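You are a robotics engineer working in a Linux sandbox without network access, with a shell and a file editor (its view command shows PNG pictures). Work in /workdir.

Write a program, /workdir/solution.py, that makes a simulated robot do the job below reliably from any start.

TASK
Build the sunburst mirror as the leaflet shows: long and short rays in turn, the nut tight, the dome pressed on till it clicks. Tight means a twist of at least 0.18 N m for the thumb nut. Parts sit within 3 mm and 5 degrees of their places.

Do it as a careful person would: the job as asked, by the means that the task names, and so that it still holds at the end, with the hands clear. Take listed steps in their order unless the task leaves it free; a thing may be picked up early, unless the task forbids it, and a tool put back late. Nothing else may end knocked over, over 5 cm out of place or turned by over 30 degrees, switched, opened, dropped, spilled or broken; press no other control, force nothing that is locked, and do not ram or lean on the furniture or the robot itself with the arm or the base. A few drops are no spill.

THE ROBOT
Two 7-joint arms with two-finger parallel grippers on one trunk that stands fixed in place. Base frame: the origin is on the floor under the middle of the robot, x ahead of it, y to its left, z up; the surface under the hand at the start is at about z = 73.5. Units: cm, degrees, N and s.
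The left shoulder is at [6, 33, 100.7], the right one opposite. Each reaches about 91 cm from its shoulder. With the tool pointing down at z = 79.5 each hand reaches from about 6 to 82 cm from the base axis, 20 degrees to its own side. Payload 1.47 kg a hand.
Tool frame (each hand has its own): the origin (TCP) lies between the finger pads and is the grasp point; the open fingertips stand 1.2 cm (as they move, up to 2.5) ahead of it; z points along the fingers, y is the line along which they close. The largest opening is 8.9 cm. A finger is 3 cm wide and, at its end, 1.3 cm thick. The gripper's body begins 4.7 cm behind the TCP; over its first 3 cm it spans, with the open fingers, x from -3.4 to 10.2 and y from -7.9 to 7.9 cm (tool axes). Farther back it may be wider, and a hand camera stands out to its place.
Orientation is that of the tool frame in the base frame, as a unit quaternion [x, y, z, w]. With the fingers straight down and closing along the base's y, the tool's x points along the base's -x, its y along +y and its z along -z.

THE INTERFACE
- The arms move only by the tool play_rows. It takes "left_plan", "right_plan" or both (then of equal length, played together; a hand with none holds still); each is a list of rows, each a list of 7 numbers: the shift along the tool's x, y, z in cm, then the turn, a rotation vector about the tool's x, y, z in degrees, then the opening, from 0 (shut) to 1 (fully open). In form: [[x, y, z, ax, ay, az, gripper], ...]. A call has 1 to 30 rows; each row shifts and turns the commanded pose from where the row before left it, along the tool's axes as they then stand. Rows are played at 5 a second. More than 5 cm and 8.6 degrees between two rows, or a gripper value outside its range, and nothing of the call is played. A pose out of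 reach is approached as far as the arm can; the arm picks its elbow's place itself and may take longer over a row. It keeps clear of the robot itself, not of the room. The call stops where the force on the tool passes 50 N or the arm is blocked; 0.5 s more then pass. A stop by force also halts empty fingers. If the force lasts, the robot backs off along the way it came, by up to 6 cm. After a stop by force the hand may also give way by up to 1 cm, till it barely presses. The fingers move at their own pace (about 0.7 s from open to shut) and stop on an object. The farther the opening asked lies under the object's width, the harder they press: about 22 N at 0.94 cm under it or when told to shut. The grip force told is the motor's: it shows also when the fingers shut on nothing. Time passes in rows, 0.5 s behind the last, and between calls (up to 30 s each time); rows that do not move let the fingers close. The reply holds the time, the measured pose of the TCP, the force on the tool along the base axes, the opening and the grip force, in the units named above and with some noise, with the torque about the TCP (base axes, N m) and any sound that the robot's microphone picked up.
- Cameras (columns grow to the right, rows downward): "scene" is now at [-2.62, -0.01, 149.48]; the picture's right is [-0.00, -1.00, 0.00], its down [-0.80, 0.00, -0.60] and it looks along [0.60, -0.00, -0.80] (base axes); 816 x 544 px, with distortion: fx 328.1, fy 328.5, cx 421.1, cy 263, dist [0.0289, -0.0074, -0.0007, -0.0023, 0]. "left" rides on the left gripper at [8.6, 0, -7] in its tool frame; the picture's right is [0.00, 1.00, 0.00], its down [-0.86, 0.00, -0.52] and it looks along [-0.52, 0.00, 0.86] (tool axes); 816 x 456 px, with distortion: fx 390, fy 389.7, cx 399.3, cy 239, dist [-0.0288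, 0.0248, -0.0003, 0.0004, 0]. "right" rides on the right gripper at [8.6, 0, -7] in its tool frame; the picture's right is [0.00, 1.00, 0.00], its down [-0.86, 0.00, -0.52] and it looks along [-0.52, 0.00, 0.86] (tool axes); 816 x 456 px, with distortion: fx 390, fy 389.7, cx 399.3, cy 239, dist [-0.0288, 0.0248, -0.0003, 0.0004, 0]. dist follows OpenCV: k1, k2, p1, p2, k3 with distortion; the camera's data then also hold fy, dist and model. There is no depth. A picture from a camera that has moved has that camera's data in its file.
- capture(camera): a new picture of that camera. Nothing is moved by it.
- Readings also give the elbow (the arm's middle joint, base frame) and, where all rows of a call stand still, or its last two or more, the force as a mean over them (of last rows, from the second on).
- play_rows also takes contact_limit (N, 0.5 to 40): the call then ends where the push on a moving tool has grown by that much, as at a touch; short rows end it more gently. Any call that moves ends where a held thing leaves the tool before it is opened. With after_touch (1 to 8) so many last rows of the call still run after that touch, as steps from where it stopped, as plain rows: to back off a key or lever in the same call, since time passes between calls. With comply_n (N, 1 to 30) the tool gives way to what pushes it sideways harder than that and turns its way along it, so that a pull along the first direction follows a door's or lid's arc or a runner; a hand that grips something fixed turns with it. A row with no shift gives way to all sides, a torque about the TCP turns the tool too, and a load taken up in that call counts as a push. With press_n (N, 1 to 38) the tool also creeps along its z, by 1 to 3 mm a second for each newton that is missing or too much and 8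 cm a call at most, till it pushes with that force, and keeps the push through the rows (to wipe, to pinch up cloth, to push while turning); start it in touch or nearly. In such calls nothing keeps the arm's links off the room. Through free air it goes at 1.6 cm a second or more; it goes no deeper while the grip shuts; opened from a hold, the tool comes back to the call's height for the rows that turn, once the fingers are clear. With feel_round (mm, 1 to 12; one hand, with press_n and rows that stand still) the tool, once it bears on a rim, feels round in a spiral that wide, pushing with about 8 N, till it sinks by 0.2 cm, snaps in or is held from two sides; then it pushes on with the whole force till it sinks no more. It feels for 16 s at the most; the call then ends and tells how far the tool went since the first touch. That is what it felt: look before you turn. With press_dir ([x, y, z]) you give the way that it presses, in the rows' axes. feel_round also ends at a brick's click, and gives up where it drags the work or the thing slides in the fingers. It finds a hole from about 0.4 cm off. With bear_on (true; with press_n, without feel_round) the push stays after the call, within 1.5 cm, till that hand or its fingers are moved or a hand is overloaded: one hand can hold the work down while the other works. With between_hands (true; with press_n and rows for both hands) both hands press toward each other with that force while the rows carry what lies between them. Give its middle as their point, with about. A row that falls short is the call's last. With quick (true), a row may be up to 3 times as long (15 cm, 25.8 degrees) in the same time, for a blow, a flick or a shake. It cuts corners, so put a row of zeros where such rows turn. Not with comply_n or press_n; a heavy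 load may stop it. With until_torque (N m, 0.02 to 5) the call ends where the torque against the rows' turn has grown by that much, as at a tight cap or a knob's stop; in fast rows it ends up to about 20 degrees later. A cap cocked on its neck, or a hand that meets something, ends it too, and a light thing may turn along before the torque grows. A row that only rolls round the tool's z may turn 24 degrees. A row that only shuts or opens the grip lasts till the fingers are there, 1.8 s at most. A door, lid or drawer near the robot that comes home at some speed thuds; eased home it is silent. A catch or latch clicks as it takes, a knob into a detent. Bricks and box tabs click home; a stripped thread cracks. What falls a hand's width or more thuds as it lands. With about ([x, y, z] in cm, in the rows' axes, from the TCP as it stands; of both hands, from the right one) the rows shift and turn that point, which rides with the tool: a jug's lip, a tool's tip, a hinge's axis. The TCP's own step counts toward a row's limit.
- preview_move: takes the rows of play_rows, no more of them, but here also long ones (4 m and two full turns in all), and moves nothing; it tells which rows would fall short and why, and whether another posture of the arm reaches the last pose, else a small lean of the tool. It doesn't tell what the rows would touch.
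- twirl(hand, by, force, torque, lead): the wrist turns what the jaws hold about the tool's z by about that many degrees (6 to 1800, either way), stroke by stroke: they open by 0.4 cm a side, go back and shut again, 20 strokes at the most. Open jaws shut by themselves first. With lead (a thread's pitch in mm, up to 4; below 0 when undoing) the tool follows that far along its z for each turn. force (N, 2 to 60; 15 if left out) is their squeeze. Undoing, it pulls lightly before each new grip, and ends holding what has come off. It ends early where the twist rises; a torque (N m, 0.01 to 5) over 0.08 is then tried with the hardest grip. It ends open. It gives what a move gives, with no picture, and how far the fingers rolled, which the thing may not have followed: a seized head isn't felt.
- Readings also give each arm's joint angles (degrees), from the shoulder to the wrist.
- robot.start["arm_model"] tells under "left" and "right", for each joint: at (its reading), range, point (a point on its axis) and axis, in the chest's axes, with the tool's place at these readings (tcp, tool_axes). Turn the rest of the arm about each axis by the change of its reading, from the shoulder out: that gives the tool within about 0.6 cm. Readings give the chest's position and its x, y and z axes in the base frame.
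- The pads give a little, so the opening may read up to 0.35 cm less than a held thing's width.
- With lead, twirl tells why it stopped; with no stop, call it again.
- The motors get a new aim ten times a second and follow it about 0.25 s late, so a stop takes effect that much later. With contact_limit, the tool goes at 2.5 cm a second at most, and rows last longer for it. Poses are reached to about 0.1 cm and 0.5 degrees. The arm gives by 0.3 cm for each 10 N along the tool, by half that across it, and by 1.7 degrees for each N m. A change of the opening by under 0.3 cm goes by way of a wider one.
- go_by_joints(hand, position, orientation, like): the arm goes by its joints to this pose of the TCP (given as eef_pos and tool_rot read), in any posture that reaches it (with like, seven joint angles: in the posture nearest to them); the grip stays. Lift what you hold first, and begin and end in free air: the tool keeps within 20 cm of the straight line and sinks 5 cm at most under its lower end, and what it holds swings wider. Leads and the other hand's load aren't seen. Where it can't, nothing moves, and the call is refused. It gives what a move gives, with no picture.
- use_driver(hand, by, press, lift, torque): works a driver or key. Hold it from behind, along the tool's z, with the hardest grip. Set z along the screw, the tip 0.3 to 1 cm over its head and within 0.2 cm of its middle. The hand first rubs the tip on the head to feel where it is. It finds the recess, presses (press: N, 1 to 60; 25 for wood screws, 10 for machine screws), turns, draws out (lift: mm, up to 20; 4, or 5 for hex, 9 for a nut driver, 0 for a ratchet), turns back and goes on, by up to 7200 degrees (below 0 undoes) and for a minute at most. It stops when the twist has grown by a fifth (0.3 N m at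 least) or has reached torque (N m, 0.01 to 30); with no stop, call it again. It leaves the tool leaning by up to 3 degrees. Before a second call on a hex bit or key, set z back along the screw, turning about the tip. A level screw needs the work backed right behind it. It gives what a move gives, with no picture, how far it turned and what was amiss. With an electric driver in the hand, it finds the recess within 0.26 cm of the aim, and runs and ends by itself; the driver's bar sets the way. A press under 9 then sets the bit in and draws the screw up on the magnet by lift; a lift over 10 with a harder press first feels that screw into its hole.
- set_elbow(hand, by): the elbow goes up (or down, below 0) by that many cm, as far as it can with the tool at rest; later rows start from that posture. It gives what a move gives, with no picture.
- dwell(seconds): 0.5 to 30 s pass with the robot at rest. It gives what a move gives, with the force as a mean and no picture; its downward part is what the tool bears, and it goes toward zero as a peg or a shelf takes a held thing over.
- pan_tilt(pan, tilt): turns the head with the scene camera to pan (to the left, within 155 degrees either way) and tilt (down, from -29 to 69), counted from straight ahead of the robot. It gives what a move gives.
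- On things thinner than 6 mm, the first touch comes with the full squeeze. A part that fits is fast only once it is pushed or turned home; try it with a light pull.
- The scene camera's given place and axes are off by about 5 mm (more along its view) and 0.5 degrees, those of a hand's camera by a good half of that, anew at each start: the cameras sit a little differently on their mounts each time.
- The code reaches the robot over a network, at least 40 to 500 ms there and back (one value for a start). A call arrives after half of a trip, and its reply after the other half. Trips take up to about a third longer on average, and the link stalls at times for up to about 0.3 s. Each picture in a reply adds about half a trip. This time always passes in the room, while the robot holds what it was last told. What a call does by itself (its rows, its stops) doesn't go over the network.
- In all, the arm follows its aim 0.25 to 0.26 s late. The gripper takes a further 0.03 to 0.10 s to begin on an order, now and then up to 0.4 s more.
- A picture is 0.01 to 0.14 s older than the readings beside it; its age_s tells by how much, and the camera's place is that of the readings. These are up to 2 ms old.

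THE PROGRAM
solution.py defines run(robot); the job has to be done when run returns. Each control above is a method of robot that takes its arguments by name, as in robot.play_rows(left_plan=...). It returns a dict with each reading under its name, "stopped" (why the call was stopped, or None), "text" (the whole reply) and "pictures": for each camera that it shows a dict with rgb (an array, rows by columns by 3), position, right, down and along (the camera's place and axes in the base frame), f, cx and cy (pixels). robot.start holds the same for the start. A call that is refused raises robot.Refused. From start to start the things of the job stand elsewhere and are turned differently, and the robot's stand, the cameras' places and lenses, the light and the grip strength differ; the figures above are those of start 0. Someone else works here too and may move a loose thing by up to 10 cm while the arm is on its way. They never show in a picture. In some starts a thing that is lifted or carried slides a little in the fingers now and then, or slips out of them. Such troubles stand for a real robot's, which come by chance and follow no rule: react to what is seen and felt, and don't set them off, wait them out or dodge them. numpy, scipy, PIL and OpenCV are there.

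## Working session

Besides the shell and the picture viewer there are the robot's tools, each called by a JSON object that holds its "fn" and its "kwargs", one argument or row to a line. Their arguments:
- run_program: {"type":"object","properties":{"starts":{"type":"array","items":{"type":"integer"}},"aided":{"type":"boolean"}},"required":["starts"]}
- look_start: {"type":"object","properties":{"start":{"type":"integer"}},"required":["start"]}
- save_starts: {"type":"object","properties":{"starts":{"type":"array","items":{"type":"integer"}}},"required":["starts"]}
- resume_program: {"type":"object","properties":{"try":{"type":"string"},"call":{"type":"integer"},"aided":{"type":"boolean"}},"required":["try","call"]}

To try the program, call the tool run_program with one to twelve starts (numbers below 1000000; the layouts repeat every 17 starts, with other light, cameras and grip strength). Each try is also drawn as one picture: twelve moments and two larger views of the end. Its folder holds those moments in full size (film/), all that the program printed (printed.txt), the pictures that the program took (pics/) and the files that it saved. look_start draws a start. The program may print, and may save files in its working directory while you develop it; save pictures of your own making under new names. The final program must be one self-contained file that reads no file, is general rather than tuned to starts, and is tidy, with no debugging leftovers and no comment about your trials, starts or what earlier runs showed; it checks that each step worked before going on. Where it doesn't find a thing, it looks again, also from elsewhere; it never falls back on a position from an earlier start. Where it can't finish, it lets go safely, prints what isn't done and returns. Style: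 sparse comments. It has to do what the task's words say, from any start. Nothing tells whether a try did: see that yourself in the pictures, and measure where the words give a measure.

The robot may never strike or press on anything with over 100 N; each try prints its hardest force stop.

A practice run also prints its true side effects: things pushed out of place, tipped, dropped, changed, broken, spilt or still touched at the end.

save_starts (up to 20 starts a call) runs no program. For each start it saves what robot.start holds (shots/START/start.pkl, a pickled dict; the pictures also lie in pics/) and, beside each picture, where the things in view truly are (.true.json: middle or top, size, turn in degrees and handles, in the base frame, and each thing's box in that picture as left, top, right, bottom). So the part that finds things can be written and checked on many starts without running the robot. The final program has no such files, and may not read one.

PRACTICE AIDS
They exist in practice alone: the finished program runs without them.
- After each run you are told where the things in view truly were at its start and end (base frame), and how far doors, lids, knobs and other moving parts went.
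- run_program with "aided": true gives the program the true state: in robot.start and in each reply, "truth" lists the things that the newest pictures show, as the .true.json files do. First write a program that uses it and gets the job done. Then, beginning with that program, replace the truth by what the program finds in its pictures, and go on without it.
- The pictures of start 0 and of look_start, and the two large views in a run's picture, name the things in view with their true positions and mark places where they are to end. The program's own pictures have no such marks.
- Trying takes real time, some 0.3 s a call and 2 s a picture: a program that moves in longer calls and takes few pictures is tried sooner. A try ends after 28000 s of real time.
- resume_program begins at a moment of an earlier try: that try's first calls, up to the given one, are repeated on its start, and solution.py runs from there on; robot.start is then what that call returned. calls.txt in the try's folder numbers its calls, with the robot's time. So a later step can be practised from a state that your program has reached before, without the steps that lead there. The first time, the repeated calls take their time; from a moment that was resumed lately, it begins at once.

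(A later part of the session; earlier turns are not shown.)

```bash
cd /workdir; cat dev/src/c_parts.py dev/src/d_vision.py
```

```text
# ---------------------------------------------------------------- parts

RAYS = ("long", "short")
NEEDED = {"hub": 1, "long": 6, "short": 6, "bezel": 1, "nut": 1, "dome": 1}
HEIGHT = {"hub": 2.8, "long": 1.4, "short": 1.4, "bezel": 1.4, "nut": 1.2, "dome": 2.3}
RADIUS = {"hub": 5.55, "bezel": 5.25, "nut": 1.5, "dome": 2.75}
# A ray's place is the point where it is gripped; its profile is (along, half width) from there.
PROFILE = {"long": np.array([(0, 0.49), (2.65, 0.49), (2.65, 0.7), (3.4, 1.05), (8.9, 1.05), (10.85, 0.08)]) - (5.3, 0),
           "short": np.array([(0, 0.49), (2.65, 0.49), (2.65, 0.7), (3.45, 0.83), (5.8, 0.83), (7.75, 0.08)]) - (5.3, 0)}
SEAT_RADIUS = 8.375               # from the stud to the place of a seated ray
SEAT_HEIGHT = {"bezel": 1.35, "nut": 1.7, "dome": 1.8}


def ring(radius, count):
    return radius * unit(np.arange(count) * 360 / count).T


def circle_edges(radius, z, count):
    """Edges are rows of a point, its outward normal and whether the inside is known to be the brighter side."""
    return np.array([[*radius * n, z, *n, 0, 0] for n in ring(1, count)])


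def ray_edges(kind):
    rows = [[PROFILE[kind][0, 0], y, 1.4, -1, 0, 0, 0] for y in np.linspace(-0.3, 0.3, 6)]
    for a, b in zip(PROFILE[kind], PROFILE[kind][1:]):
        count = int(length(b - a) / 0.25)
        along = (b - a) / length(b - a)
        for t, side in itertools.product(range(count), (1, -1)):
            x, y = a + (t + 0.5) / count * (b - a)
            rows.append([x, side * y, 1.4 if y < 0.5 else 1.3, -along[1], side * along[0], 0, 0])
    return np.array(rows)


def moved(edges, p, axes):
    return np.hstack([edges[:, :3] @ axes.T + p, edges[:, 3:6] @ axes.T, edges[:, 6:]])


EDGES = {"long": ray_edges("long"), "short": ray_edges("short"),
         "bezel": np.vstack([circle_edges(5.25, 1.28, 72), circle_edges(1.6, 0.35, 24), circle_edges(0.42, 0.35, 12)]),
         "nut": np.vstack([circle_edges(1.27, 1.2, 32), circle_edges(0.42, 1.2, 24)]),
         "dome": circle_edges(2.62, 1.9, 56),
         "slot": np.array([[r, side * 0.54, 1.1, 0, -side, 0, 1] for r in np.linspace(3.4, 5.1, 7) for side in (1, -1)]),
         "wedge": np.array([[5.5, y, 1.1, 1, 0, 0, 1] for y in np.linspace(-0.55, 0.55, 5)])}


@dataclass(eq=False)
class Part:
    kind: str
    xy: np.ndarray
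    yaw: float = 0.0
    z: float = TABLE
    score: float = 0.0
    view: object = None                            # where it was last seen
    slots: dict = field(default_factory=dict)      # of the hub: the kind of ray in each filled slot
    stack: list = field(default_factory=list)      # of the hub: what is on its stud

    def seat(self, kind, slot=None):
        """A part of this kind in its place on the hub."""
        if kind not in RAYS:
            return Part(kind, self.xy, self.yaw, self.z + SEAT_HEIGHT[kind])
        yaw = self.yaw + 30 * slot
        return Part(kind, self.xy + SEAT_RADIUS * unit(yaw), yaw, self.z)

    def pieces(self):
        return [self] + [self.seat(kind, slot) for slot, kind in self.slots.items()] + [self.seat(k) for k in self.stack]

    def own_edges(self):
        if self.kind != "hub":
            return EDGES[self.kind]
        origin, edges = np.zeros(3), []
        for slot, kind in self.slots.items():
            blade = EDGES[kind][EDGES[kind][:, 0] > -2.2][::3]
            edges.append(moved(blade, at(SEAT_RADIUS * unit(30 * slot), 0), rot_z(30 * slot)))
        if self.stack:
            return np.vstack(edges + [moved(circle_edges(5.25, 1.28, 144), SEAT_HEIGHT["bezel"] * UP, np.eye(3))])
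        edges += [moved(EDGES["wedge"], origin, rot_z(30 * slot + 15)) for slot in range(12)]
        edges += [moved(EDGES["slot"], origin, rot_z(30 * slot)) for slot in range(12) if slot not in self.slots]
        return np.vstack(edges)

    def edges(self):
        return moved(self.own_edges(), at(self.xy, self.z), rot_z(self.yaw))

    def outline(self):
        if self.kind not in RAYS:
            return self.xy + ring(RADIUS[self.kind], 32)
        half = PROFILE[self.kind]
        return self.xy + np.vstack([half, half[::-1] * (1, -1)]) @ rot_z(self.yaw)[:2, :2].T

    def distance(self, points):
        """From points to the outline; below zero inside."""
        offset = np.asarray(points)[..., :2] - self.xy
        if self.kind not in RAYS:
            return np.linalg.norm(offset, axis=-1) - RADIUS[self.kind]
        x, y = offset @ unit(self.yaw), abs(offset @ unit(self.yaw + 90))
        along, width = PROFILE[self.kind].T
        beyond, beside = np.maximum(along[0] - x, x - along[-1]), y - np.interp(x, along, width)
        return np.hypot(np.maximum(beyond, 0), np.maximum(beside, 0)) + np.minimum(np.maximum(beyond, beside), 0)

    def gap_to(self, other):
        return float(min(a.distance(b.rim()).min() for a, b in ((self, other), (other, self))))

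    def rim(self):
        """Points all along the outline, and the middle."""
        corners = self.outline()
        shares = np.linspace(0, 1, 8 if self.kind in RAYS else 1, endpoint=False)[:, None, None]
        return np.vstack([*(corners + shares * (np.roll(corners, -1, 0) - corners)), self.xy])

    def overlaps(self, other):
        """Whether the two take up much the same place."""
        return length(self.xy - other.xy) < 8 and max(np.mean(a.distance(b.rim()) < 0.6) for a, b in ((self, other), (other, self))) > 0.5


# ---------------------------------------------------------------- vision

SCALE = 5                         # pixels per cm in a view from straight above
LEAST_SCORE = {"hub": 1.15, "long": 1.25, "short": 1.35, "bezel": 1.15, "nut": 1.3, "dome": 1.1}


def sample(image, uv):
    count = uv.size // 2
    rows = np.zeros((count // 512 + 1, 512, 2), np.float32)
    rows.reshape(-1, 2)[:count] = uv.reshape(-1, 2)
    values = cv2.remap(image, rows, None, cv2.INTER_LINEAR)
    return values.reshape(-1, *image.shape[2:])[:count].reshape(uv.shape[:-1] + image.shape[2:])


def finger_corners(gap, side):
    """Corners of a finger and its linkage in the tool frame."""
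    tip = tip_ahead(gap)
    levels = ((tip, 0.0, 1.4), (tip - 4.6, 0.0, 2.3), (tip - 6.5, 0.0, 4.2))
    return np.array([[x, side * (gap / 2 + y), z] for z, *ys in levels for y in ys for x in (-1.6, 1.6)])


class View:
    """A picture and the place of its camera. Blueness is counted from that of the table."""

    def __init__(self, picture, arm=None):
        self.picture, self.arm = picture, arm
        self.log = np.log(picture["rgb"].astype(np.float32) + 10)
        self.blue = cv2.GaussianBlur(self.log[..., 2] - self.log[..., 0], (0, 0), 1.0)
        self.blue -= max(np.median(self.blue[self.blue > np.percentile(self.blue, 96) - 0.13]), 0.1)
        self.open = np.zeros(self.blue.shape, np.uint8)
        self.open[4:-4, 4:-4] = 1
        self.remount(arm.mount if arm else np.zeros(6))
        if arm:
            self.pose = arm.pose
            for side in (1, -1):
                self.paint(self.open, finger_corners(arm.opening, side) @ self.pose.axes.T + self.pose.p, 0)

    def remount(self, mount):
        u, _, v = np.linalg.svd(np.array([self.picture[axis] for axis in ("right", "down", "along")], float))
        self.position = np.array(self.picture["position"]) + mount[:3] @ u @ v
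        self.axes = rot(mount[3:]) @ u @ v

    def project(self, points):
        q = (points - self.position) @ self.axes.T
        x, y = (np.clip(q[..., i] / np.maximum(q[..., 2], 0.1), -1.6, 1.6) for i in (0, 1))
        k1, k2, p1, p2, k3 = self.picture["dist"]
        r2 = x * x + y * y
        radial = 1 + r2 * (k1 + r2 * (k2 + r2 * k3))
        u = x * radial + 2 * p1 * x * y + p2 * (r2 + 2 * x * x)
        v = y * radial + 2 * p2 * x * y + p1 * (r2 + 2 * y * y)
        return np.stack([self.picture["f"] * u + self.picture["cx"], self.picture["fy"] * v + self.picture["cy"]], -1)

    def paint(self, image, points, value):
        cv2.fillConvexPoly(image, cv2.convexHull(np.round(self.project(points)).astype(np.int32)), value)

    def shows(self, points):
        return sample(self.open, self.project(points)) > 0

    def cover(self, image, part, value, margin):
        """Paints a part's silhouette, widened by a margin."""
        outline = part.outline()
        outline = (outline[:, None] + ring(margin, 8)).reshape(-1, 2)
        self.paint(image, np.vstack([np.insert(outline, 2, part.z + z, 1) for z in (0, HEIGHT[part.kind])]), value)

    def colours(self, part):
        """The blueness at points all over a part's top, as far as they are in sight."""
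        points = np.insert(part.xy + 0.6 * (part.outline() - part.xy), 2, part.z + 1.2, 1)
        points = np.vstack([points, (points + np.roll(points, 3, 0)) / 2])
        return sample(self.blue, self.project(points))[self.shows(points)]

    def misses(self, part):
        """Whether there is bare table where the part should be."""
        colours = self.colours(part)
        return len(colours) >= 8 and np.mean(colours > -0.1) > 0.5

    def measure(self, edges, reach):
        """The strongest edge within some pixels of each model edge: its place, its normal and whether it is there."""
        points, normals = edges[:, :3], edges[:, 3:6]
        uv = self.project(points)
        tangent = self.project(points + 0.01 * np.cross(normals, UP)) - uv
        tangent /= np.maximum(np.linalg.norm(tangent, axis=1, keepdims=True), 1e-9)
        normal = tangent[:, ::-1] * (1, -1)
        normal *= np.sign(((self.project(points + 0.01 * normals) - uv) * normal).sum(1, keepdims=True))
        steps = np.arange(-reach - 1, reach + 1.01, 0.25)
        line = uv[:, None] + steps[:, None] * normal[:, None]
        profile = np.mean([sample(self.log, line + aside * tangent[:, None]) for aside in (-1.5, 0, 1.5)], 0)
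        jump = profile[:, :-8] - profile[:, 8:]
        jump = np.where(edges[:, 6:] > 0, jump[..., 0], np.linalg.norm(jump, axis=-1))
        best = np.clip(jump.argmax(1), 1, jump.shape[1] - 2)
        a, b, c = (jump[np.arange(len(best)), best + i] for i in (-1, 0, 1))
        offset = steps[4 + best] + 0.25 * np.clip(0.5 * (a - c) / np.minimum(a - 2 * b + c, -1e-6), -1, 1)
        return uv + offset[:, None] * normal, normal, (b > 0.15) & (sample(self.open, line) > 0).all(1)

    def misfit(self, edges, measured):
        uv, normal, found = measured
        return ((self.project(edges[:, :3]) - uv) * normal).sum(1)[found]

    def fit(self, part, reaches=(7, 5, 3), rises=False):
        """The part moved onto its edges in the picture, scored by the share of the visible edges that agree."""
        own = part.own_edges()
        turns = part.kind in RAYS or part.kind == "hub"

        def edges(x):
            return moved(own, at(x, x[3] if rises else part.z), rot_z(x[2] if turns else part.yaw))

        def misfit(x):
            return np.append(self.misfit(edges(x), measured), (x - start) * (0.05, 0.05, 0.02, 0.5))

        x = start = np.array([*part.xy, part.yaw, part.z])
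        for reach in reaches:
            measured = self.measure(edges(x), reach)
            x = least_squares(misfit, x, loss="cauchy", f_scale=0.7, max_nfev=12).x
        visible = max(self.shows(edges(x)[:, :3]).sum(), 0.35 * len(own))
        agreeing = (abs(self.misfit(edges(x), measured)) < 1.3).sum()
        return replace(part, xy=x[:2], yaw=x[2], z=x[3], score=float(agreeing / visible), view=self)

    def refine(self, rough):
        """Fits a roughly placed part. An uncorrected camera misjudges heights, so the height is then left free."""
        if self.position[2] > TABLE + 25:
            return self.fit(rough, (4, 3))
        if not self.arm.mount.any():
            return replace(self.fit(rough, (9, 6, 4, 3), rises=True), z=rough.z)
        part = self.fit(rough)
        if part.score < 0.6 and part.kind != "hub":
            raised = self.fit(rough, (12, 8, 5, 3), rises=True)
            if raised.z > rough.z + 0.4 and raised.score > part.score + 0.15:
                return raised
        return part

    def from_above(self, centre, radius, z):
        """Maps of edge direction and of what isn't table, as seen from straight above."""
        steps = (np.arange(4 * int(radius * SCALE)) + 0.5) / (2 * SCALE) - int(radius * SCALE) / SCALE
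        x, y = np.meshgrid(centre[0] + steps, centre[1] + steps)
        uv = self.project(np.stack([x, y, np.full_like(x, z)], -1))
        log, blue, seen = (cv2.resize(sample(image, uv), None, fx=0.5, fy=0.5, interpolation=cv2.INTER_AREA)
                           for image in (self.log, self.blue, self.open.astype(np.float32)))
        seen = cv2.erode(seen, np.ones((3, 3))) > 0.99
        dx, dy = cv2.Scharr(log, -1, 1, 0) / 16, cv2.Scharr(log, -1, 0, 1) / 16
        xx, yy, xy = (dx * dx).sum(-1), (dy * dy).sum(-1), (dx * dy).sum(-1)
        table = np.clip(cv2.dilate(cv2.blur(np.where(seen, blue, -1), (5, 5)), np.ones((21, 21))), -0.12, 0.05)
        thing = np.clip((table - blue - 0.07) / 0.12, 0, 1)
        maps = np.dstack([(xx - yy) / (xx + yy + 0.1), 2 * xy / (xx + yy + 0.1), thing - 0.5]) * seen[..., None]
        return maps.astype(np.float32), centre - (int(radius * SCALE) - 0.5) / SCALE

    def search(self, model, maps, corner, least):
        """Places where a part like the model may lie, best first."""
        period = 360 if model.kind in RAYS or 0 < len(model.slots) else 30 if model.kind == "hub" else 5
        yaws = model.yaw + np.arange(0, period, 5)
        stencils = [stencil(replace(model, xy=np.zeros(2), yaw=yaw)) for yaw in yaws]
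        half = max(len(s) for s in stencils) // 2
        size = [fft.next_fast_len(len(maps) + half, True)] * 2
        spectrum = fft.rfft2(maps.transpose(2, 0, 1), size)
        scores = [fft.irfft2((spectrum * fft.rfft2(s.transpose(2, 0, 1), size).conj()).sum(0), size) for s in stencils]
        scores = np.array([np.roll(score, len(s) // 2, (0, 1))[:len(maps), :len(maps)] for score, s in zip(scores, stencils)])
        best = scores.max(0)
        rows, columns = np.nonzero((best > least) & (best == cv2.dilate(best, np.ones((9, 9)))))
        found = [replace(model, xy=corner + np.array([c, r]) / SCALE, yaw=yaws[scores[:, r, c].argmax()], score=float(best[r, c]))
                 for r, c in zip(rows, columns)]
        return sorted(found, key=lambda part: -part.score)

    def detect(self, models):
        """All parts like the models that lie below the camera, scored by their match and their fit together."""
        height = self.position[2] - TABLE
        maps, corner = self.from_above(self.position[:2] + height * self.axes[2, :2], min(1.2 * height, 34), TABLE + 1.3)
        found = []
        for model in models:
            rivals = []
            for rough in self.search(model, maps, corner, 0.4 if model.kind == "hub" else 0.5)[:12]:
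                if any(part.overlaps(rough) for part in rivals if part.score > 1.5):
                    continue
                part = self.refine(rough)
                part.score += rough.score
                colours = self.colours(part)
                golden = len(colours) > 0 and np.median(colours) < -0.7
                if part.score > LEAST_SCORE[part.kind] and not (golden and part.kind in ("short", "dome")):
                    rivals.append(part)
            found += rivals
        return found


def stencil(part):
    """What the maps of a view from above hold where this part lies, weighted so that a match sums to about one."""
    pieces = part.pieces()
    half = int(SCALE * (max(np.linalg.norm(piece.outline(), axis=1).max() for piece in pieces) + 1.6)) + 1
    steps = np.arange(-half, half + 1) / SCALE
    distance = np.min([piece.distance(np.dstack(np.meshgrid(steps, steps))) for piece in pieces], 0)
    inside, around = distance < -0.1, (distance > 0.6) & (distance < 1.5)
    edges = part.edges()
    doubled = 2 * np.arctan2(edges[:, 4], edges[:, 3])
    image = np.zeros(distance.shape + (2,))
    columns, rows = np.round(edges[:, :2].T * SCALE).astype(int) + half
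    np.add.at(image, (rows, columns), np.column_stack([np.cos(doubled), np.sin(doubled)]) / len(edges))
    return 0.5 * np.dstack([image, inside / inside.sum() - around / around.sum()]).astype(np.float32)


def calibrate(views, part):
    """The correction of a hand camera's mount that makes its views of one part agree, and how well they then do."""
    def edges(x):
        return replace(part, xy=x[6:8], yaw=x[8]).edges()

    def misfit(x, measured):
        model = edges(x)
        for view in views:
            view.remount(x[:6])
        prior = np.concatenate([x[:6], 0.1 * (x[6:] - start[6:])])
        return np.concatenate([view.misfit(model, m) for view, m in zip(views, measured)] + [prior])

    x = start = np.concatenate([views[0].arm.mount, part.xy, [part.yaw]])
    measured = []
    for view in views:
        sighted = max((p for p in view.detect([part]) if p.overlaps(part)), key=lambda p: p.score, default=None)
        if sighted is None:
            return None
        sighted.yaw = part.yaw + wrap(sighted.yaw - part.yaw, 30)
        measured.append(view.measure(sighted.edges(), 3))
    for reach in (4, 3, None):
        x = least_squares(misfit, x, args=(measured,), loss="soft_l1", f_scale=0.5).x
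        errors = misfit(x, measured)
        if reach:
            measured = [view.measure(edges(x), reach) for view in views]
    return x[:6] if np.median(abs(errors)) < 0.9 else None
```

```bash
cd /workdir; cat dev/src/e_scene.py dev/src/f_plan.py dev/note.py
```

```text
# ---------------------------------------------------------------- the table and what is on it

CELL = 0.5
GRID = np.dstack(np.meshgrid(np.arange(12, 102, CELL), np.arange(-72, 76, CELL), indexing="ij"))
LEVELS = np.arange(0.5, 29)


def box_points(xs, ys, zs, spacing):
    axes = [np.linspace(low, high, int((high - low) / spacing) + 2) for low, high in (xs, ys, zs)]
    points = np.array(list(itertools.product(*axes)))
    return points[np.any([np.isin(points[:, i], (axis[0], axis[-1])) for i, axis in enumerate(axes)], 0)]


BOXES = np.array([((-3.6, 10.4), (-7.9, 7.9), (-7.7, -4.6)), ((-4.8, 12.3), (-6.5, 6.5), (-14, -7.7)),
                  ((-5.5, 5.5), (-5.5, 5.5), (-29, -14))])
BODY = np.vstack([box_points(*box, 2.5) for box in BOXES])
FINGER = box_points((-1.5, 1.5), (0, 1.3), (-4.5, 0), 0.5)


def finger_points(gap):
    points = FINGER + (0, gap / 2, tip_ahead(gap))
    return np.vstack([points, points * (1, -1, 1)])


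def hands_apart(one, other):
    points = (BODY @ other.axes.T + other.p - one.p) @ one.axes
    outside = np.maximum(np.maximum(BOXES[:, None, :, 0] - points, points - BOXES[:, None, :, 1]), 0)
    return float(np.linalg.norm(outside, axis=-1).min())


def lookup(layer, points):
    index = np.round((np.asarray(points)[..., :2] - GRID[0, 0]) / CELL).astype(int)
    return layer[np.clip(index[..., 0], 0, len(layer) - 1), np.clip(index[..., 1], 0, layer.shape[1] - 1)]


def distance_from(mask):
    return ndimage.distance_transform_edt(~mask) * CELL


class Scene:
    """The job's parts, and the space that other things may take up: all that no picture has shown to be empty."""

    def __init__(self, hub=None):
        self.parts = []
        self.hub_model = hub or Part("hub", np.zeros(2))
        self.solid = np.ones(GRID.shape[:2] + LEVELS.shape, bool)
        self.bare = np.zeros(GRID.shape[:2], bool)
        self.inside = self.height = self.from_things = self.from_tall = None

    def of_kind(self, kind):
        return sorted((part for part in self.parts if part.kind == kind), key=lambda part: -part.score)

    @property
    def hub(self):
        return next(iter(self.of_kind("hub")), None)

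    def pieces(self, without=()):
        return [piece for part in self.parts if part not in without for piece in part.pieces()]

    def nearest(self, part, within):
        near = [other for other in self.of_kind(part.kind) if length(other.xy - part.xy) < within]
        return min(near, key=lambda other: length(other.xy - part.xy), default=None)

    def forget(self, part):
        self.parts = [other for other in self.parts if other is not part]

    def find_hub(self, view):
        """The hub with what is built on it, first looked for where it was."""
        if self.hub:
            if view.shows(self.hub.edges()[:, :3]).mean() < 0.3 or length(self.hub.xy - view.position[:2]) > 16:
                return []
            hub = view.refine(self.hub)
            if hub.score > 0.6:
                return [replace(hub, score=hub.score + 1)]
        return view.detect([self.hub_model])

    def observe(self, *views):
        built = [piece.kind for piece in self.hub_model.pieces()]
        models = [Part(kind, np.zeros(2)) for kind, count in NEEDED.items() if built.count(kind) < count]
        hubs = [hub for view in views if view.arm for hub in self.find_hub(view)]
        if hubs:
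            self.set_hub(max(hubs, key=lambda hub: hub.score))
        elif self.hub and any(view.misses(self.hub) for view in views):
            self.forget(self.hub)
        taken = self.hub.pieces() if self.hub else []
        found = []
        for part in sorted((p for view in views if view.arm for p in view.detect(models)), key=lambda p: -p.score):
            if not any(part.overlaps(other) for other in found + taken):
                found.append(part)
        self.parts = found + [part for part in self.parts if part.kind == "hub" or not (
            any(part.overlaps(other) for other in found) or any(view.misses(part) for view in views))]
        self.carve(views)

    def set_hub(self, hub):
        self.hub_model = hub
        self.parts = [hub] + [part for part in self.parts if part.kind != "hub"]

    def carve(self, views):
        for view in views:
            table = (view.blue > -0.16).astype(np.uint8)
            table = cv2.morphologyEx(table, cv2.MORPH_CLOSE, np.ones((5, 5)))
            empty = table.copy()
            for piece in self.pieces():
                view.cover(empty, piece, 1, 0.7 if view.arm else 2.0)
            empty = cv2.erode(empty, np.ones((5, 5))) * view.open
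            x, y, z = np.nonzero(self.solid)
            self.solid[x, y, z] = sample(empty, view.project(np.column_stack([GRID[x, y], TABLE + LEVELS[z]]))) == 0
            self.bare |= sample((view.blue > -0.1) * view.open, view.project(np.insert(GRID, 2, TABLE, 2))) > 0
        patches, _ = ndimage.label(ndimage.binary_opening(self.bare, iterations=3))
        top = np.argwhere(patches == 1 + np.bincount(patches.ravel(), minlength=2)[1:].argmax())
        if len(top) == 0:
            raise Trouble("the table is not in sight")
        hull = cv2.fillConvexPoly(np.zeros(patches.shape, np.uint8), cv2.convexHull(top[:, ::-1].astype(np.int32)), 1) > 0
        self.inside = distance_from(~hull) - distance_from(hull)
        self.measure_heights()

    def measure_heights(self):
        self.height = np.cumprod(self.solid, 2).sum(2) * (self.inside > 1.5)
        self.height = np.where(self.height > 0, self.height + 0.8, 0)
        things, _ = ndimage.label(self.height > 0)
        for thing in np.unique(things[self.height > 20]):
            # A tall thing with a long straight foot toward the robot is a leaflet, and leans back from it.
            cells = things == thing
            depths = [GRID[cells] @ unit(angle) for angle in range(-35, 36)]
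            depth = max((depth - depth.min() for depth in depths), key=lambda depth: np.sum(depth < 1.5))
            if np.sum(depth < 1.5) * CELL ** 2 > 18:
                self.height[cells] = np.minimum(self.height[cells], 2.5 + 2.0 * depth)
        self.from_things, self.from_tall = distance_from(self.height > 0), distance_from(self.height > 7)

    def room(self, pose, gap, without=(), load=None):
        """How far the fingers and their load stay from the parts; below zero if the hand meets anything."""
        fingers = finger_points(gap) @ pose.axes.T + pose.p
        points = np.vstack([fingers, BODY @ pose.axes.T + pose.p] + ([np.insert(load.rim(), 2, load.z, 1)] if load else []))
        foreign = lookup(self.height, points)
        if np.any((foreign > 0) & (points[:, 2] < TABLE + foreign)):
            return -1.0
        room = 2.0
        for piece in self.pieces(without):
            low = points[points[:, 2] < piece.z + HEIGHT[piece.kind] + 0.25]
            if len(low) and length(piece.xy - pose.p[:2]) < 22:
                room = min(room, piece.distance(low).min())
        return float(room)


# ---------------------------------------------------------------- planning

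@dataclass
class Hold:
    depth: float                  # from the TCP down to the part's underside
    wide: float                   # openings: to come down with, to let go with, asked for and read while holding
    narrow: float
    asked: float
    held: float


HOLD = {"long": Hold(2.78, 3.5, 2.7, 0, 2.1), "short": Hold(2.78, 3.1, 2.25, 0, 1.66),
        "nut": Hold(2.65, 4.4, 3.9, 0, 2.97), "dome": Hold(3.2, 6.9, 6.25, 0, 5.46),
        "bezel": Hold(2.64, 5.3, 5.3, 7.1, 6.5), "hub": Hold(4.1, 2.8, 2.0, 0, 0.75)}
CARRY = 3.4                       # a load's underside is kept this far above the table
ELBOW_ROOM = 2.3                  # left between parts, so that the fingers still get at them


@dataclass
class Grip:
    """How a hand holds a part: the tool's yaw against the part's, and the part's place in the tool frame."""
    arm: Arm
    kind: str
    turn: float
    offset: np.ndarray

    def pose_for(self, part):
        pose = Pose(at(part.xy, part.z), part.yaw + self.turn)
        return pose.shifted(-pose.axes @ self.offset)

    def part_at(self, pose):
        p = pose.p + pose.axes @ self.offset
        return Part(self.kind, p[:2], pose.yaw - self.turn, p[2])


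class Planner:
    """Chooses grips, places and ways from what is known of the scene."""

    def __init__(self, arms):
        self.arms = arms
        self.scene = Scene()
        self.failures = []

    def allows(self, arm, pose, gap, without=(), load=None, room=0.1, spare=0.0):
        return arm.reaches(pose, spare) and self.scene.room(pose, gap, without, load) > room

    def viewpoint(self, arm, pose, gap, height=7.0):
        """A pose from which the camera sees what lies at this one."""
        spots = (pose.shifted(at(ahead * unit(pose.yaw), height)) for ahead in (2.5, 1, 4, -0.5))
        return next((spot for spot in spots if self.allows(arm, spot, gap)), None)

    def approach_gap(self, part, pose):
        hold = HOLD[part.kind]
        gaps = [gap for gap in np.linspace(hold.wide, hold.narrow, 3) if self.scene.room(pose, gap, [part]) > 0.1]
        return max(gaps, key=lambda gap: min(self.scene.room(pose, gap, [part]), (gap - hold.narrow) / 2 + 0.3), default=None)

    def failed(self, arm, pose):
        return sum(name == arm.name and length(p.p - pose.p) < 1.5 and abs(wrap(p.yaw - pose.yaw)) < 20
                   for name, p in self.failures)

    def strain(self, arm, pose):
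        """A cost that grows toward the limits of an arm's reach, and where it has failed before."""
        return (max(length(pose.p[:2] - arm.shoulder[:2]) - 55, 0) / 8 + (arm.twist(pose) / 120) ** 4
                + 3 * self.failed(arm, pose))

    def grips(self, part):
        """The ways to take a part as (cost, grip), the best first."""
        options = []
        for arm, turn in itertools.product(self.arms, (0, 180) if part.kind in RAYS else range(0, 360, 15)):
            grip = Grip(arm, part.kind, turn, HOLD[part.kind].depth * UP)
            pose = grip.pose_for(part)
            gap = arm.reaches(pose) and self.failed(arm, pose) < 3 and self.approach_gap(part, pose)
            if gap and self.viewpoint(arm, pose, gap):
                options.append((self.strain(arm, pose) - min(self.scene.room(pose, gap, [part]), 1), grip))
        return sorted(options, key=lambda option: option[0])

    def free_slots(self, kind):
        slots = self.scene.hub.slots
        first = next(iter(slots), None)
        return [slot for slot in range(12) if slot not in slots
                and (first is None or ((slot - first) % 2 == 0) == (slots[first] == kind))]

    def crowding(self, target, moved_part, gap=ELBOW_ROOM):
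        """The loose parts that are too close to a place."""
        return [part for part in self.scene.parts if part.kind != "hub" and part is not moved_part and target.gap_to(part) < gap]

    def fits_slot(self, grip, hub, slot, without):
        pose, gap = grip.pose_for(hub.seat(grip.kind, slot)), HOLD[grip.kind].narrow
        return (self.allows(grip.arm, pose, gap, without, spare=1.0)
                and self.viewpoint(grip.arm, Pose(at(hub.xy, pose.p[2]), pose.yaw), gap, 5.5) is not None)

    def insertion(self, kind, current):
        """The best ray to put in next, its grip and its slot."""
        hub, options = self.scene.hub, []
        for ray in self.scene.of_kind(kind):
            for (cost, grip), slot in itertools.product(self.grips(ray), self.free_slots(kind)):
                pose = grip.pose_for(hub.seat(kind, slot))
                cost += self.strain(grip.arm, pose) + length(ray.xy - hub.xy) / 15 + 2 * (grip.arm is not current)
                options.append((cost + 0.5 * (grip.turn != 0) + length(ray.xy - pose.p[:2]) / 30, ray, grip, slot))
        options.sort(key=lambda option: option[0])
        return next(((ray, grip, slot) for _, ray, grip, slot in options
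                     if self.fits_slot(grip, hub, slot, [hub, ray]) and not self.crowding(hub.seat(kind, slot), ray)), None)

    def reach_map(self, arm):
        return np.linalg.norm(GRID - arm.shoulder[:2], axis=-1)

    def site(self):
        """The nearest place where the finished mirror has room and both hands can work on it, unless the hub is at one."""
        scene, hub = self.scene, self.scene.hub
        reach = np.array([self.reach_map(arm) for arm in self.arms])
        slack = np.min([scene.inside - 12, scene.from_tall - 18, scene.from_things - 15, 62 - reach.max(0), reach.min(0) - 34], 0)
        grips = [Grip(arm, "long", turn, HOLD["long"].depth * UP) for arm in self.arms for turn in (0, 180)]

        def workable(xy):
            return all(any(self.fits_slot(grip, replace(hub, xy=xy), slot, scene.parts) for grip in grips) for slot in range(12))

        if lookup(slack, hub.xy) > min(0, slack.max() - 2) and workable(hub.xy):
            return None
        cost = (np.linalg.norm(GRID - hub.xy, axis=-1) + 20 * np.maximum(2 - slack, 0))[::3, ::3].ravel()
        sites = GRID[::3, ::3].reshape(-1, 2)[np.argsort(cost)[:100]]
        site = next((xy for xy in sites if workable(xy)), sites[0])
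        return site if length(site - hub.xy) > 1.5 else None

    def parking(self, grip, near, site, moved_part=None, shared=False):
        """A free place for a part, off the site, where the hand (or each hand) can take it again either way round."""
        scene, arm = self.scene, grip.arm
        pieces = scene.pieces([moved_part])
        free = np.min([scene.inside, scene.from_things, np.linalg.norm(GRID - site, axis=-1) - 14.5]
                      + [piece.distance(GRID) for piece in pieces], 0)
        reach = self.reach_map(arm)
        cost = np.linalg.norm(GRID - near, axis=-1) + 2 * np.maximum(16 - scene.from_tall, 0)
        cost += 2 * np.maximum(7 - scene.inside, 0) + np.maximum(reach - 58, 0)
        if shared:
            cost += 10 * np.maximum(np.max([self.reach_map(each) for each in self.arms], 0) - 66, 0)
        usable = (free > ELBOW_ROOM + 1) & (reach > 28) & (reach < 66)
        usable[1::2] = usable[:, 1::2] = False
        for xy in GRID[usable][np.argsort(cost[usable])]:
            azimuth = np.mean([each.azimuth(xy) for each in (self.arms if shared else [arm])])
            for twist in (90, -90, 75, -75, 105, -105) if shared else (90, -90, 60, -60, 120, -120):
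                spot = Part(grip.kind, xy, azimuth + 180 + twist - grip.turn)
                pose, gap = grip.pose_for(spot), HOLD[grip.kind].wide
                if (lookup(free, spot.rim()).min() > ELBOW_ROOM + 0.4 and not self.failed(arm, pose)
                        and self.allows(arm, pose, gap, [moved_part], room=0.5) and self.viewpoint(arm, pose, gap)):
                    return spot
        return None

    def way(self, arm, goal):
        """Poses that lead round the things on the table to a goal."""
        start, grip = arm.aim, arm.grip
        level = max(start.p[2], goal.p[2], TABLE + CARRY + (grip.offset[2] if grip else 3))
        for z, back in itertools.product((level, max(level, TABLE + 14), max(level, HIGH)), (0, 5, 10, 16)):
            first, last = start.height(z), goal.height(z)
            poses = [first, first.shifted((-back, 0, 0)), last.shifted((-back, 0, 0)), last]
            twists = [arm.twist_now()] + [arm.twist(pose) for pose in poses[1:]]
            steps = [step for a, b, twist in zip(poses, poses[1:], twists) for step in arm.course(a, b, twist, 2.0)]
            loads = [grip and grip.part_at(step) for step in steps]
            if all(self.scene.room(step, max(arm.gap, arm.opening), load=load) > 0 and length(step.p[:2] - arm.shoulder[:2]) > 20
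                   and (load is None or back == 0 or lookup(self.scene.inside, load.xy) > 2)
                   for step, load in zip(steps, loads)):
                return poses + [goal]
        raise Trouble("no free way")

    def leaning(self, tip, direction, angle, yaw):
        """The pose of shut fingers that lean toward a heading, with their lowest edge at a point."""
        pose = Pose(tip, yaw, lean(direction, angle))
        corners = np.array(list(itertools.product((-1.5, 1.5), (-1.3, 1.3), [tip_ahead(0)]))) @ pose.axes.T
        return pose.shifted(-corners[corners[:, 2] < corners[:, 2].min() + 0.05].mean(0))

    def dragging(self, part):
        """The hand, its pose on the part and the shift that bring the part to where it can be taken."""
        scene = self.scene
        others = scene.pieces([part])
        free = np.min([scene.inside - 1.5, scene.from_things] + [other.distance(GRID) for other in others], 0)
        rim, middle = part.rim(), part.xy + (0.3 if part.kind == "long" else -0.9 if part.kind == "short" else 0) * unit(part.yaw)
        least = min(lookup(free, rim).min() - 0.3, 0.5)
        top = part.z + {"bezel": 0.38, "hub": 1.4}.get(part.kind, HEIGHT[part.kind])
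        options = []
        for arm, swerve, angle in itertools.product(self.arms, (0, -20, 20, -45, 45), (25, 40)):
            direction = arm.azimuth(part.xy) + swerve
            spot = middle - 2.2 * unit(direction) * (part.kind == "hub")
            pose = self.leaning(at(spot, top), direction, angle, direction + 180)
            if not all(self.allows(arm, pose.raised(up), 0, [part]) for up in (0, 6)) or self.failed(arm, pose) > 1:
                continue
            for course in direction + 180 + np.arange(-60, 61, 20):
                for distance in range(1, 17):
                    shift = distance * unit(course)
                    if lookup(free, rim + shift).min() < least or not self.allows(arm, pose.shifted(at(shift, 0)), 0, [part]):
                        break
                    xy = part.xy + shift
                    lack = (max(length(xy - arm.shoulder[:2]) - 66, 0) + max(ELBOW_ROOM + 0.5 - lookup(free, rim + shift).min(), 0)
                            + max(14 - lookup(scene.from_tall, xy), 0) / 2)
                    if distance >= 3:
                        options.append((lack + distance / 10 + abs(swerve) / 45 + self.failed(arm, pose), arm, pose, shift))
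        return min(options, key=lambda option: option[0])[1:] if options else None

    def pinning(self, arm, helper):
        """Where the helping hand presses on a long ray, and where the other one begins its turn."""
        hub, options = self.scene.hub, []
        starts = [Pose(at(hub.xy, TABLE + 4.6), arm.azimuth(hub.xy) + 180 + twist) for twist in range(-45, 136, 30)]
        starts = [start for start in starts if arm.reaches(start) and self.swing(arm, start) >= 80]
        slots = [slot for slot, kind in hub.slots.items() if kind == "long"]
        for slot, angle, turn in itertools.product(slots, (20, 35, 50), (0, 90, 180, 270)):
            inward = hub.yaw + 30 * slot + 180
            pin = self.leaning(at(hub.xy - 11.5 * unit(inward), TABLE + 1.4), inward, angle, inward + turn)
            if not self.allows(helper, pin, 0, [hub], spare=2):
                continue
            for start in starts:
                hands = min(hands_apart(Pose(start.p, start.yaw - turned), pin) for turned in (0, 25, 50, 75))
                arms = np.linalg.norm(arm.forearm(start)[:, None] - helper.forearm(pin), axis=-1).min()
                if hands > 1.5 and arms > 14:
                    cost = self.strain(helper, pin) + self.strain(arm, start) + angle / 30 - min(hands, 4) / 2 - min(arms, 24) / 8
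                    options.append((cost + max(32 - length(pin.p[:2] - helper.shoulder[:2]), 0) / 4, pin, start))
        return min(options, key=lambda option: option[0])[1:] if options else None

    def swing(self, arm, pose):
        """How far the hand can turn the nut from this pose, up to 200 degrees."""
        for angle in range(20, 201, 20):
            if not self.allows(arm, Pose(pose.p, pose.yaw - angle), HOLD["nut"].wide, [self.scene.hub]):
                return angle - 20
        return 200


_LOG = {"robot": None, "truth": []}
_KIND = {'long gold ray': 'long', 'short silver ray': 'short', 'slotted mirror hub': 'hub', 'round mirror bezel': 'bezel', 'thumb nut': 'nut', 'mirror dome': 'dome'}


def note(*items, truth=None):
    def text(v):
        if isinstance(v, Part):
            return f"<{v.kind} {v.xy[0]:.2f} {v.xy[1]:.2f} {wrap(v.yaw):.1f} z{v.z - TABLE:.2f} s{v.score:.2f}>"
        if isinstance(v, np.ndarray):
            return str(np.round(v, 2).tolist())
        return f"{v:.2f}" if isinstance(v, float) else str(v)[:170]
    line = f"{_LOG.get('calls', 0):4d} " + " ".join(text(v) for v in items)
    if truth is not None:
        near = [t for t in _LOG["truth"] if _KIND.get(t["name"]) == truth.kind]
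        if near:
            def place(t):
                back = (PROFILE[truth.kind][0, 0] + PROFILE[truth.kind][-1, 0]) / 2 if truth.kind in RAYS else 0
                return np.array(t["centre"][:2]) - back * unit(t["yaw"])
            t = min(near, key=lambda t: length(place(t) - truth.xy))
            line += f" | true {np.round(place(t) - truth.xy, 2).tolist()} z {t['centre'][2]} yaw {t['yaw']}"
    with open("log.txt", "a") as f:
        f.write(line + "\n")


class _Spy:
    def __init__(self, robot):
        self._robot = robot
        _LOG["calls"] = 0

    def __getattr__(self, name):
        thing = getattr(self._robot, name)
        if name in ("start", "Refused"):
            return thing

        def call(**arguments):
            reply = thing(**arguments)
            _LOG["calls"] += 1
            if reply.get("truth"):
                _LOG["truth"] = reply["truth"]
            if reply.get("heard"):
                note("HEARD", reply["heard"])
            return reply
        return call


_run = run


def run(robot):
    import traceback
    try:
        _run(_Spy(robot))
    except Exception:
        with open("log.txt", "a") as f:
            f.write(traceback.format_exc())
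        raise
```

```bash
cd /workdir; wc -l runs/019_start*/log.txt; grep -n "bezel" runs/019_start*/log.txt | cut -c1-220; echo; grep -h "TROUBLE" runs/019_start*/log.txt | cut -c1-160
```

```text
  140 runs/019_start1/log.txt
  200 runs/019_start11/log.txt
  340 total
runs/019_start1/log.txt:117: 508 sight <bezel 51.71 44.53 0.0 z0.00 s1.28> | true [-0.11, -0.03] z 74.2 yaw -166.0
runs/019_start1/log.txt:118: 514 grasp left <bezel 51.71 44.53 0.0 z0.00 s1.28> 195 5.30 7.09 [0.0, 0.12, -0.03]
runs/019_start1/log.txt:119: 515 TROUBLE the fingers missed the bezel
runs/019_start1/log.txt:120: 524 sight <bezel 51.82 44.65 0.0 z0.00 s1.29> | true [-0.12, 0.05] z 74.2 yaw -165.0
runs/019_start1/log.txt:121: 530 grasp left <bezel 51.82 44.65 0.0 z0.00 s1.29> 165 5.30 7.13 [0.15, 0.06, -0.03]
runs/019_start1/log.txt:122: 531 TROUBLE the fingers missed the bezel
runs/019_start1/log.txt:123: 540 sight <bezel 51.90 44.83 0.0 z0.00 s1.33> | true [-0.1, -0.13] z 74.2 yaw -165.0
runs/019_start1/log.txt:124: 546 grasp left <bezel 51.90 44.83 0.0 z0.00 s1.33> 225 5.30 7.12 [0.07, 0.02, -0.04]
runs/019_start1/log.txt:125: 547 TROUBLE the fingers missed the bezel
runs/019_start1/log.txt:126: 556 sight <bezel 51.84 44.85 0.0 z0.00 s1.41> | true [0.06, -0.05] z 74.2 yaw -165.0
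runs/019_start1/log.txt:127: 560 grasp left <bezel 51.84 44.85 0.0 z0.00 s1.41> 135 5.30 7.09 [0.05, -0.05, -0.03]
runs/019_start1/log.txt:128: 561 TROUBLE the fingers missed the bezel
runs/019_start1/log.txt:129: 570 sight <bezel 51.86 44.79 0.0 z0.00 s1.43> | true [0.04, 0.01] z 74.2 yaw -166.0
runs/019_start1/log.txt:130: 575 grasp left <bezel 51.86 44.79 0.0 z0.00 s1.43> 255 5.30 7.13 [0.06, -0.08, -0.05]
runs/019_start1/log.txt:131: 576 TROUBLE the fingers missed the bezel
runs/019_start1/log.txt:132: 586 sight <bezel 51.92 44.82 0.0 z0.00 s1.42> | true [-0.02, -0.12] z 74.2 yaw -165.0
runs/019_start1/log.txt:133: 592 grasp left <bezel 51.92 44.82 0.0 z0.00 s1.42> 105 5.30 6.99 [-0.07, -0.11, -0.06]
runs/019_start1/log.txt:134: 593 TROUBLE the fingers missed the bezel
runs/019_start1/log.txt:135: 602 sight <bezel 51.88 44.77 0.0 z0.00 s1.32> | true [0.02, -0.07] z 74.2 yaw -166.0
runs/019_start1/log.txt:136: 607 grasp left <bezel 51.88 44.77 0.0 z0.00 s1.32> 285 5.30 7.09 [0.01, -0.08, -0.04]
runs/019_start1/log.txt:137: 608 TROUBLE the fingers missed the bezel
runs/019_start1/log.txt:138: 619 sight <bezel 51.83 44.70 0.0 z0.00 s1.32> | true [0.07, -0.0] z 74.2 yaw -166.0
runs/019_start1/log.txt:139: 623 grasp left <bezel 51.83 44.70 0.0 z0.00 s1.32> 75 5.30 7.07 [-0.02, -0.09, -0.04]
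runs/019_start1/log.txt:140: 624 TROUBLE the fingers missed the bezel
runs/019_start11/log.txt:1:  32 survey [('bezel', 1.47)] 16
runs/019_start11/log.txt:192: 700 sight <bezel 40.80 41.62 0.0 z0.00 s1.31> | true [-0.1, -0.02] z 74.2 yaw 159.0
runs/019_start11/log.txt:193: 706 grasp left <bezel 40.80 41.62 0.0 z0.00 s1.31> 195 5.30 7.07 [0.01, 0.09, -0.05]
runs/019_start11/log.txt:194: 707 TROUBLE the fingers missed the bezel
runs/019_start11/log.txt:195: 716 sight <bezel 40.88 41.59 0.0 z0.00 s1.27> | true [-0.08, 0.11] z 74.2 yaw 159.0
runs/019_start11/log.txt:196: 722 grasp left <bezel 40.88 41.59 0.0 z0.00 s1.27> 165 5.30 7.15 [-0.11, -0.05, -0.02]
runs/019_start11/log.txt:197: 723 TROUBLE the fingers missed the bezel
runs/019_start11/log.txt:198: 732 sight <bezel 40.75 41.57 0.0 z0.00 s1.25> | true [0.05, 0.03] z 74.2 yaw 159.0
runs/019_start11/log.txt:199: 737 grasp left <bezel 40.75 41.57 0.0 z0.00 s1.25> 225 5.30 7.11 [-0.0, 0.0, -0.06]
runs/019_start11/log.txt:200: 738 TROUBLE the fingers missed the bezel

 402 TROUBLE the fingers missed the short
 515 TROUBLE the fingers missed the bezel
 531 TROUBLE the fingers missed the bezel
 547 TROUBLE the fingers missed the bezel
 561 TROUBLE the fingers missed the bezel
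 576 TROUBLE the fingers missed the bezel
 593 TROUBLE the fingers missed the bezel
 608 TROUBLE the fingers missed the bezel
 624 TROUBLE the fingers missed the bezel
 164 TROUBLE the ray is not in its slot
 215 TROUBLE the ray is not in its slot
 362 TROUBLE the ray is not in its slot
 415 TROUBLE the ray is not in its slot
 478 TROUBLE the right arm was stopped in row 12 (right hand): the held thing left the tool; the commanded pose is now the measured one
 614 TROUBLE the ray is not in its slot
 707 TROUBLE the fingers missed the bezel
 723 TROUBLE the fingers missed the bezel
 738 TROUBLE the fingers missed the bezel
```

```bash
cd /workdir; grep -E "gauge|insert|seat|grasp|TROUBLE" runs/019_start1/log.txt | cut -c1-190 | sed 's/ z0.00//; s/ | true/ |/' | head -100
```

```text
  41 grasp left <hub 55.18 4.57 19.3 s1.73> 135 2.80 0.72 [-0.09, -0.01, -0.15]
  94 grasp left <long 58.50 17.86 -178.7 s1.60> 0 3.50 2.12 [-0.05, -0.13, -0.04]
  99 gauge <long 55.60 11.17 79.8 z3.46 s0.50> [0.06, 0.02] 0.52 z 0.14 | [-0.02, 0.0] z 77.7 yaw 79.0
 104 insert 2 [-0.02, 0.13, -0.0] | [0.0, 0.13] z 74.2 yaw 79.0
 108 seat <long 55.55 11.37 78.6 s0.67> [0.1, 0.02] -0.55 | [0.03, 0.0] z 74.2 yaw 79.0
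 115 grasp left <long 48.99 23.73 -84.9 s1.52> 0 3.50 2.07 [0.05, 0.09, -0.1]
 120 gauge <long 47.68 8.66 138.6 z3.45 s0.64> [0.02, -0.06] -0.21 z 0.02 | [-0.08, -0.04] z 77.6 yaw 139.0
 124 insert 4 [0.0, 0.01, 0.02] | [-0.02, -0.05] z 74.2 yaw 139.0
 128 seat <long 47.57 8.56 139.0 s0.96> [0.08, -0.0] -0.16 | [0.02, -0.04] z 74.2 yaw 139.0
 137 grasp left <long 66.06 1.81 98.2 s1.56> 0 3.50 2.08 [-0.05, -0.06, 0.01]
 142 gauge <long 46.09 0.26 -160.8 z3.47 s0.66> [-0.07, -0.08] -0.07 z 0.06 | [0.03, -0.12] z 77.7 yaw -161.0
 146 insert 6 [0.14, -0.06, 0.55] | [0.09, -0.17] z 74.7 yaw -161.0
 150 gauge <long 45.94 0.10 -160.4 z3.48 s0.60> [0.0, 0.0] -0.09 z 0.13 | [-0.02, -0.06] z 77.7 yaw -160.0
 155 insert 6 [-0.0, 0.09, 0.0] | [0.01, -0.05] z 74.2 yaw -160.0
 159 seat <long 45.94 0.18 -160.2 s0.67> [0.19, 0.03] 0.27 | [0.08, -0.04] z 74.2 yaw -160.0
 168 grasp left <long 55.98 35.13 -3.3 s1.68> 180 3.50 2.07 [-0.06, 0.07, 0.05]
 173 gauge <long 61.82 5.83 19.2 z3.34 s0.71> [0.14, 0.01] -0.09 z 0.21 | [0.16, 0.03] z 77.6 yaw 19.0
 178 insert 0 [-0.07, -0.01, 0.14] | [0.08, 0.01] z 74.4 yaw 19.0
 182 seat <long 62.03 5.95 19.9 s0.65> [0.08, -0.06] 0.02 | [-0.04, -0.09] z 74.2 yaw 19.0
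 191 grasp left <long 70.78 33.15 178.6 s1.72> 0 3.50 2.08 [0.12, 0.02, 0.0]
 196 gauge <long 52.64 -5.05 -100.9 z3.47 s0.49> [0.02, -0.04] -0.49 z 0.13 | [-0.02, -0.03] z 77.7 yaw -100.0
 199 insert 8 [-0.1, -0.0, 0.01] | [-0.07, -0.03] z 74.2 yaw -100.0
 203 seat <long 52.46 -5.23 -100.3 s0.77> [0.11, 0.0] 0.21 | [-0.04, 0.05] z 74.2 yaw -100.0
 258 grasp left <long 75.99 25.04 110.9 s1.63> 180 3.50 2.08 [-0.05, 0.17, 0.1]
 263 gauge <long 60.28 -2.26 -40.7 z3.39 s0.69> [0.04, -0.05] -0.04 z 0.02 | [0.03, -0.06] z 77.6 yaw -41.0
 268 insert 10 [0.02, -0.06, 0.2] | [0.06, -0.12] z 74.4 yaw -41.0
 276 gauge <long 60.08 -2.34 -40.8 z3.44 s0.62> [0.0, -0.01] 0.05 z 0.02 | [0.02, -0.08] z 77.7 yaw -41.0
 279 insert 10 [0.06, -0.05, 0.14] | [0.06, -0.18] z 74.4 yaw -41.0
 283 seat <long 60.36 -2.52 -40.5 s0.78> [0.1, -0.04] 0.45 | [-0.05, -0.1] z 74.2 yaw -41.0
 292 grasp left <short 73.09 11.94 67.9 s1.54> 0 3.10 1.72 [-0.03, -0.06, 0.05]
 297 gauge <short 51.35 11.00 108.4 z3.43 s0.76> [-0.04, -0.04] 0.09 z -0.01 | [0.01, -0.04] z 77.6 yaw 108.0
 302 insert 3 [0.01, -0.17, 0.01] | [0.03, -0.24] z 74.2 yaw 108.0
 306 seat <short 51.34 10.83 108.3 s0.97> [-0.02, -0.03] -0.45 | [0.02, -0.08] z 74.2 yaw 108.0
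 331 grasp right <short 47.37 -29.21 129.5 s1.64> 0 3.10 1.72 [-0.15, 0.04, 0.0]
 336 gauge <short 48.27 -3.40 -130.9 z3.44 s0.72> [0.01, -0.02] 0.36 z -0.08 | [0.1, 0.03] z 77.7 yaw -131.0
 341 insert 7 [0.05, -0.15, -0.04] | [0.06, -0.07] z 74.2 yaw -131.0
 345 seat <short 48.47 -3.48 -131.4 s0.91> [0.05, 0.02] -0.43 | [-0.0, 0.01] z 74.2 yaw -131.0
 354 grasp right <short 58.76 -20.18 58.7 s1.45> 180 3.10 1.73 [0.02, 0.07, 0.06]
 359 gauge <short 56.63 -4.84 -71.3 z3.49 s0.68> [0.25, 0.0] -0.27 z 0.11 | [0.04, -0.2] z 77.7 yaw -71.0
 361 insert 9 [0.12, 0.02, 0.57] | [0.15, -0.16] z 74.8 yaw -71.0
 365 gauge <short 56.63 -5.30 -71.0 z3.47 s0.81> [-0.04, -0.03] 0.30 z 0.03 | [0.03, -0.15] z 77.7 yaw -71.0
 370 insert 9 [0.02, -0.07, 0.36] | [-0.0, -0.2] z 74.6 yaw -71.0
 374 gauge <short 56.73 -5.14 -71.3 z3.38 s0.72> [0.01, 0.04] 0.10 z -0.02 | [0.01, -0.11] z 77.6 yaw -72.0
 377 insert 9 [-0.02, 0.0, 0.24] | [0.05, -0.16] z 74.5 yaw -72.0
 385 gauge <short 56.75 -4.96 -71.1 z3.41 s0.60> [0.01, 0.01] 0.26 z -0.64 | [0.11, -0.19] z 77.4 yaw -71.0
 390 insert 9 [0.05, 0.14, 0.93] | [0.13, 0.03] z 74.9 yaw -71.0
 394 seat <short 56.81 -5.03 -71.0 s0.70> [0.05, 0.0] -0.10 | [-0.04, -0.02] z 74.2 yaw -71.0
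 401 grasp right <short 66.60 -13.03 -124.5 s1.71> 0 3.10 0.01 [0.05, -0.03, -0.04]
 402 TROUBLE the fingers missed the short
 418 grasp right <short 56.26 -34.58 98.5 s1.72> 0 3.10 1.72 [0.11, 0.06, -0.1]
 423 gauge <short 45.98 4.51 169.1 z3.47 s0.75> [-0.07, -0.05] 0.05 z -0.09 | [0.02, -0.04] z 77.7 yaw 169.0
 428 insert 5 [0.14, 0.05, -0.02] | [0.13, 0.04] z 74.2 yaw 169.0
 432 seat <short 45.90 4.58 169.3 s0.95> [-0.09, -0.01] 0.34 | [-0.0, -0.0] z 74.2 yaw 169.0
 441 grasp right <short 61.71 -43.81 127.1 s1.59> 0 3.10 1.70 [0.02, 0.03, -0.18]
 447 gauge <short 62.07 1.25 -11.3 z3.35 s0.69> [-0.12, 0.01] -0.20 z -0.15 | [0.02, -0.02] z 77.6 yaw -11.0
 452 insert 11 [0.03, -0.07, -0.02] | [0.0, -0.12] z 74.2 yaw -11.0
 456 seat <short 62.35 1.23 -10.9 s0.65> [0.06, -0.06] 0.10 | [-0.06, -0.01] z 74.2 yaw -11.0
 480 grasp right <short 71.47 -8.90 -114.1 s1.56> 180 3.10 1.73 [-0.11, 0.01, -0.01]
 487 gauge <short 59.44 9.11 49.0 z3.49 s0.69> [0.25, -0.08] 0.01 z 0.13 | [0.19, 0.17] z 77.7 yaw 49.0
 490 insert 1 [-0.04, -0.0, 0.31] | [0.16, 0.13] z 74.5 yaw 49.0
 494 gauge <short 59.83 9.34 48.4 z3.39 s0.73> [-0.21, 0.08] -0.31 z 0.14 | [0.0, 0.03] z 77.6 yaw 49.0
 499 insert 1 [-0.06, -0.08, -0.01] | [-0.03, -0.02] z 74.2 yaw 49.0
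 503 seat <short 59.50 9.24 49.8 s1.00> [-0.01, 0.03] 1.03 | [0.04, -0.06] z 74.2 yaw 49.0
 514 grasp left <bezel 51.71 44.53 0.0 s1.28> 195 5.30 7.09 [0.0, 0.12, -0.03]
 515 TROUBLE the fingers missed the bezel
 530 grasp left <bezel 51.82 44.65 0.0 s1.29> 165 5.30 7.13 [0.15, 0.06, -0.03]
 531 TROUBLE the fingers missed the bezel
 546 grasp left <bezel 51.90 44.83 0.0 s1.33> 225 5.30 7.12 [0.07, 0.02, -0.04]
 547 TROUBLE the fingers missed the bezel
 560 grasp left <bezel 51.84 44.85 0.0 s1.41> 135 5.30 7.09 [0.05, -0.05, -0.03]
 561 TROUBLE the fingers missed the bezel
 575 grasp left <bezel 51.86 44.79 0.0 s1.43> 255 5.30 7.13 [0.06, -0.08, -0.05]
 576 TROUBLE the fingers missed the bezel
 592 grasp left <bezel 51.92 44.82 0.0 s1.42> 105 5.30 6.99 [-0.07, -0.11, -0.06]
 593 TROUBLE the fingers missed the bezel
 607 grasp left <bezel 51.88 44.77 0.0 s1.32> 285 5.30 7.09 [0.01, -0.08, -0.04]
 608 TROUBLE the fingers missed the bezel
 623 grasp left <bezel 51.83 44.70 0.0 s1.32> 75 5.30 7.07 [-0.02, -0.09, -0.04]
 624 TROUBLE the fingers missed the bezel
```

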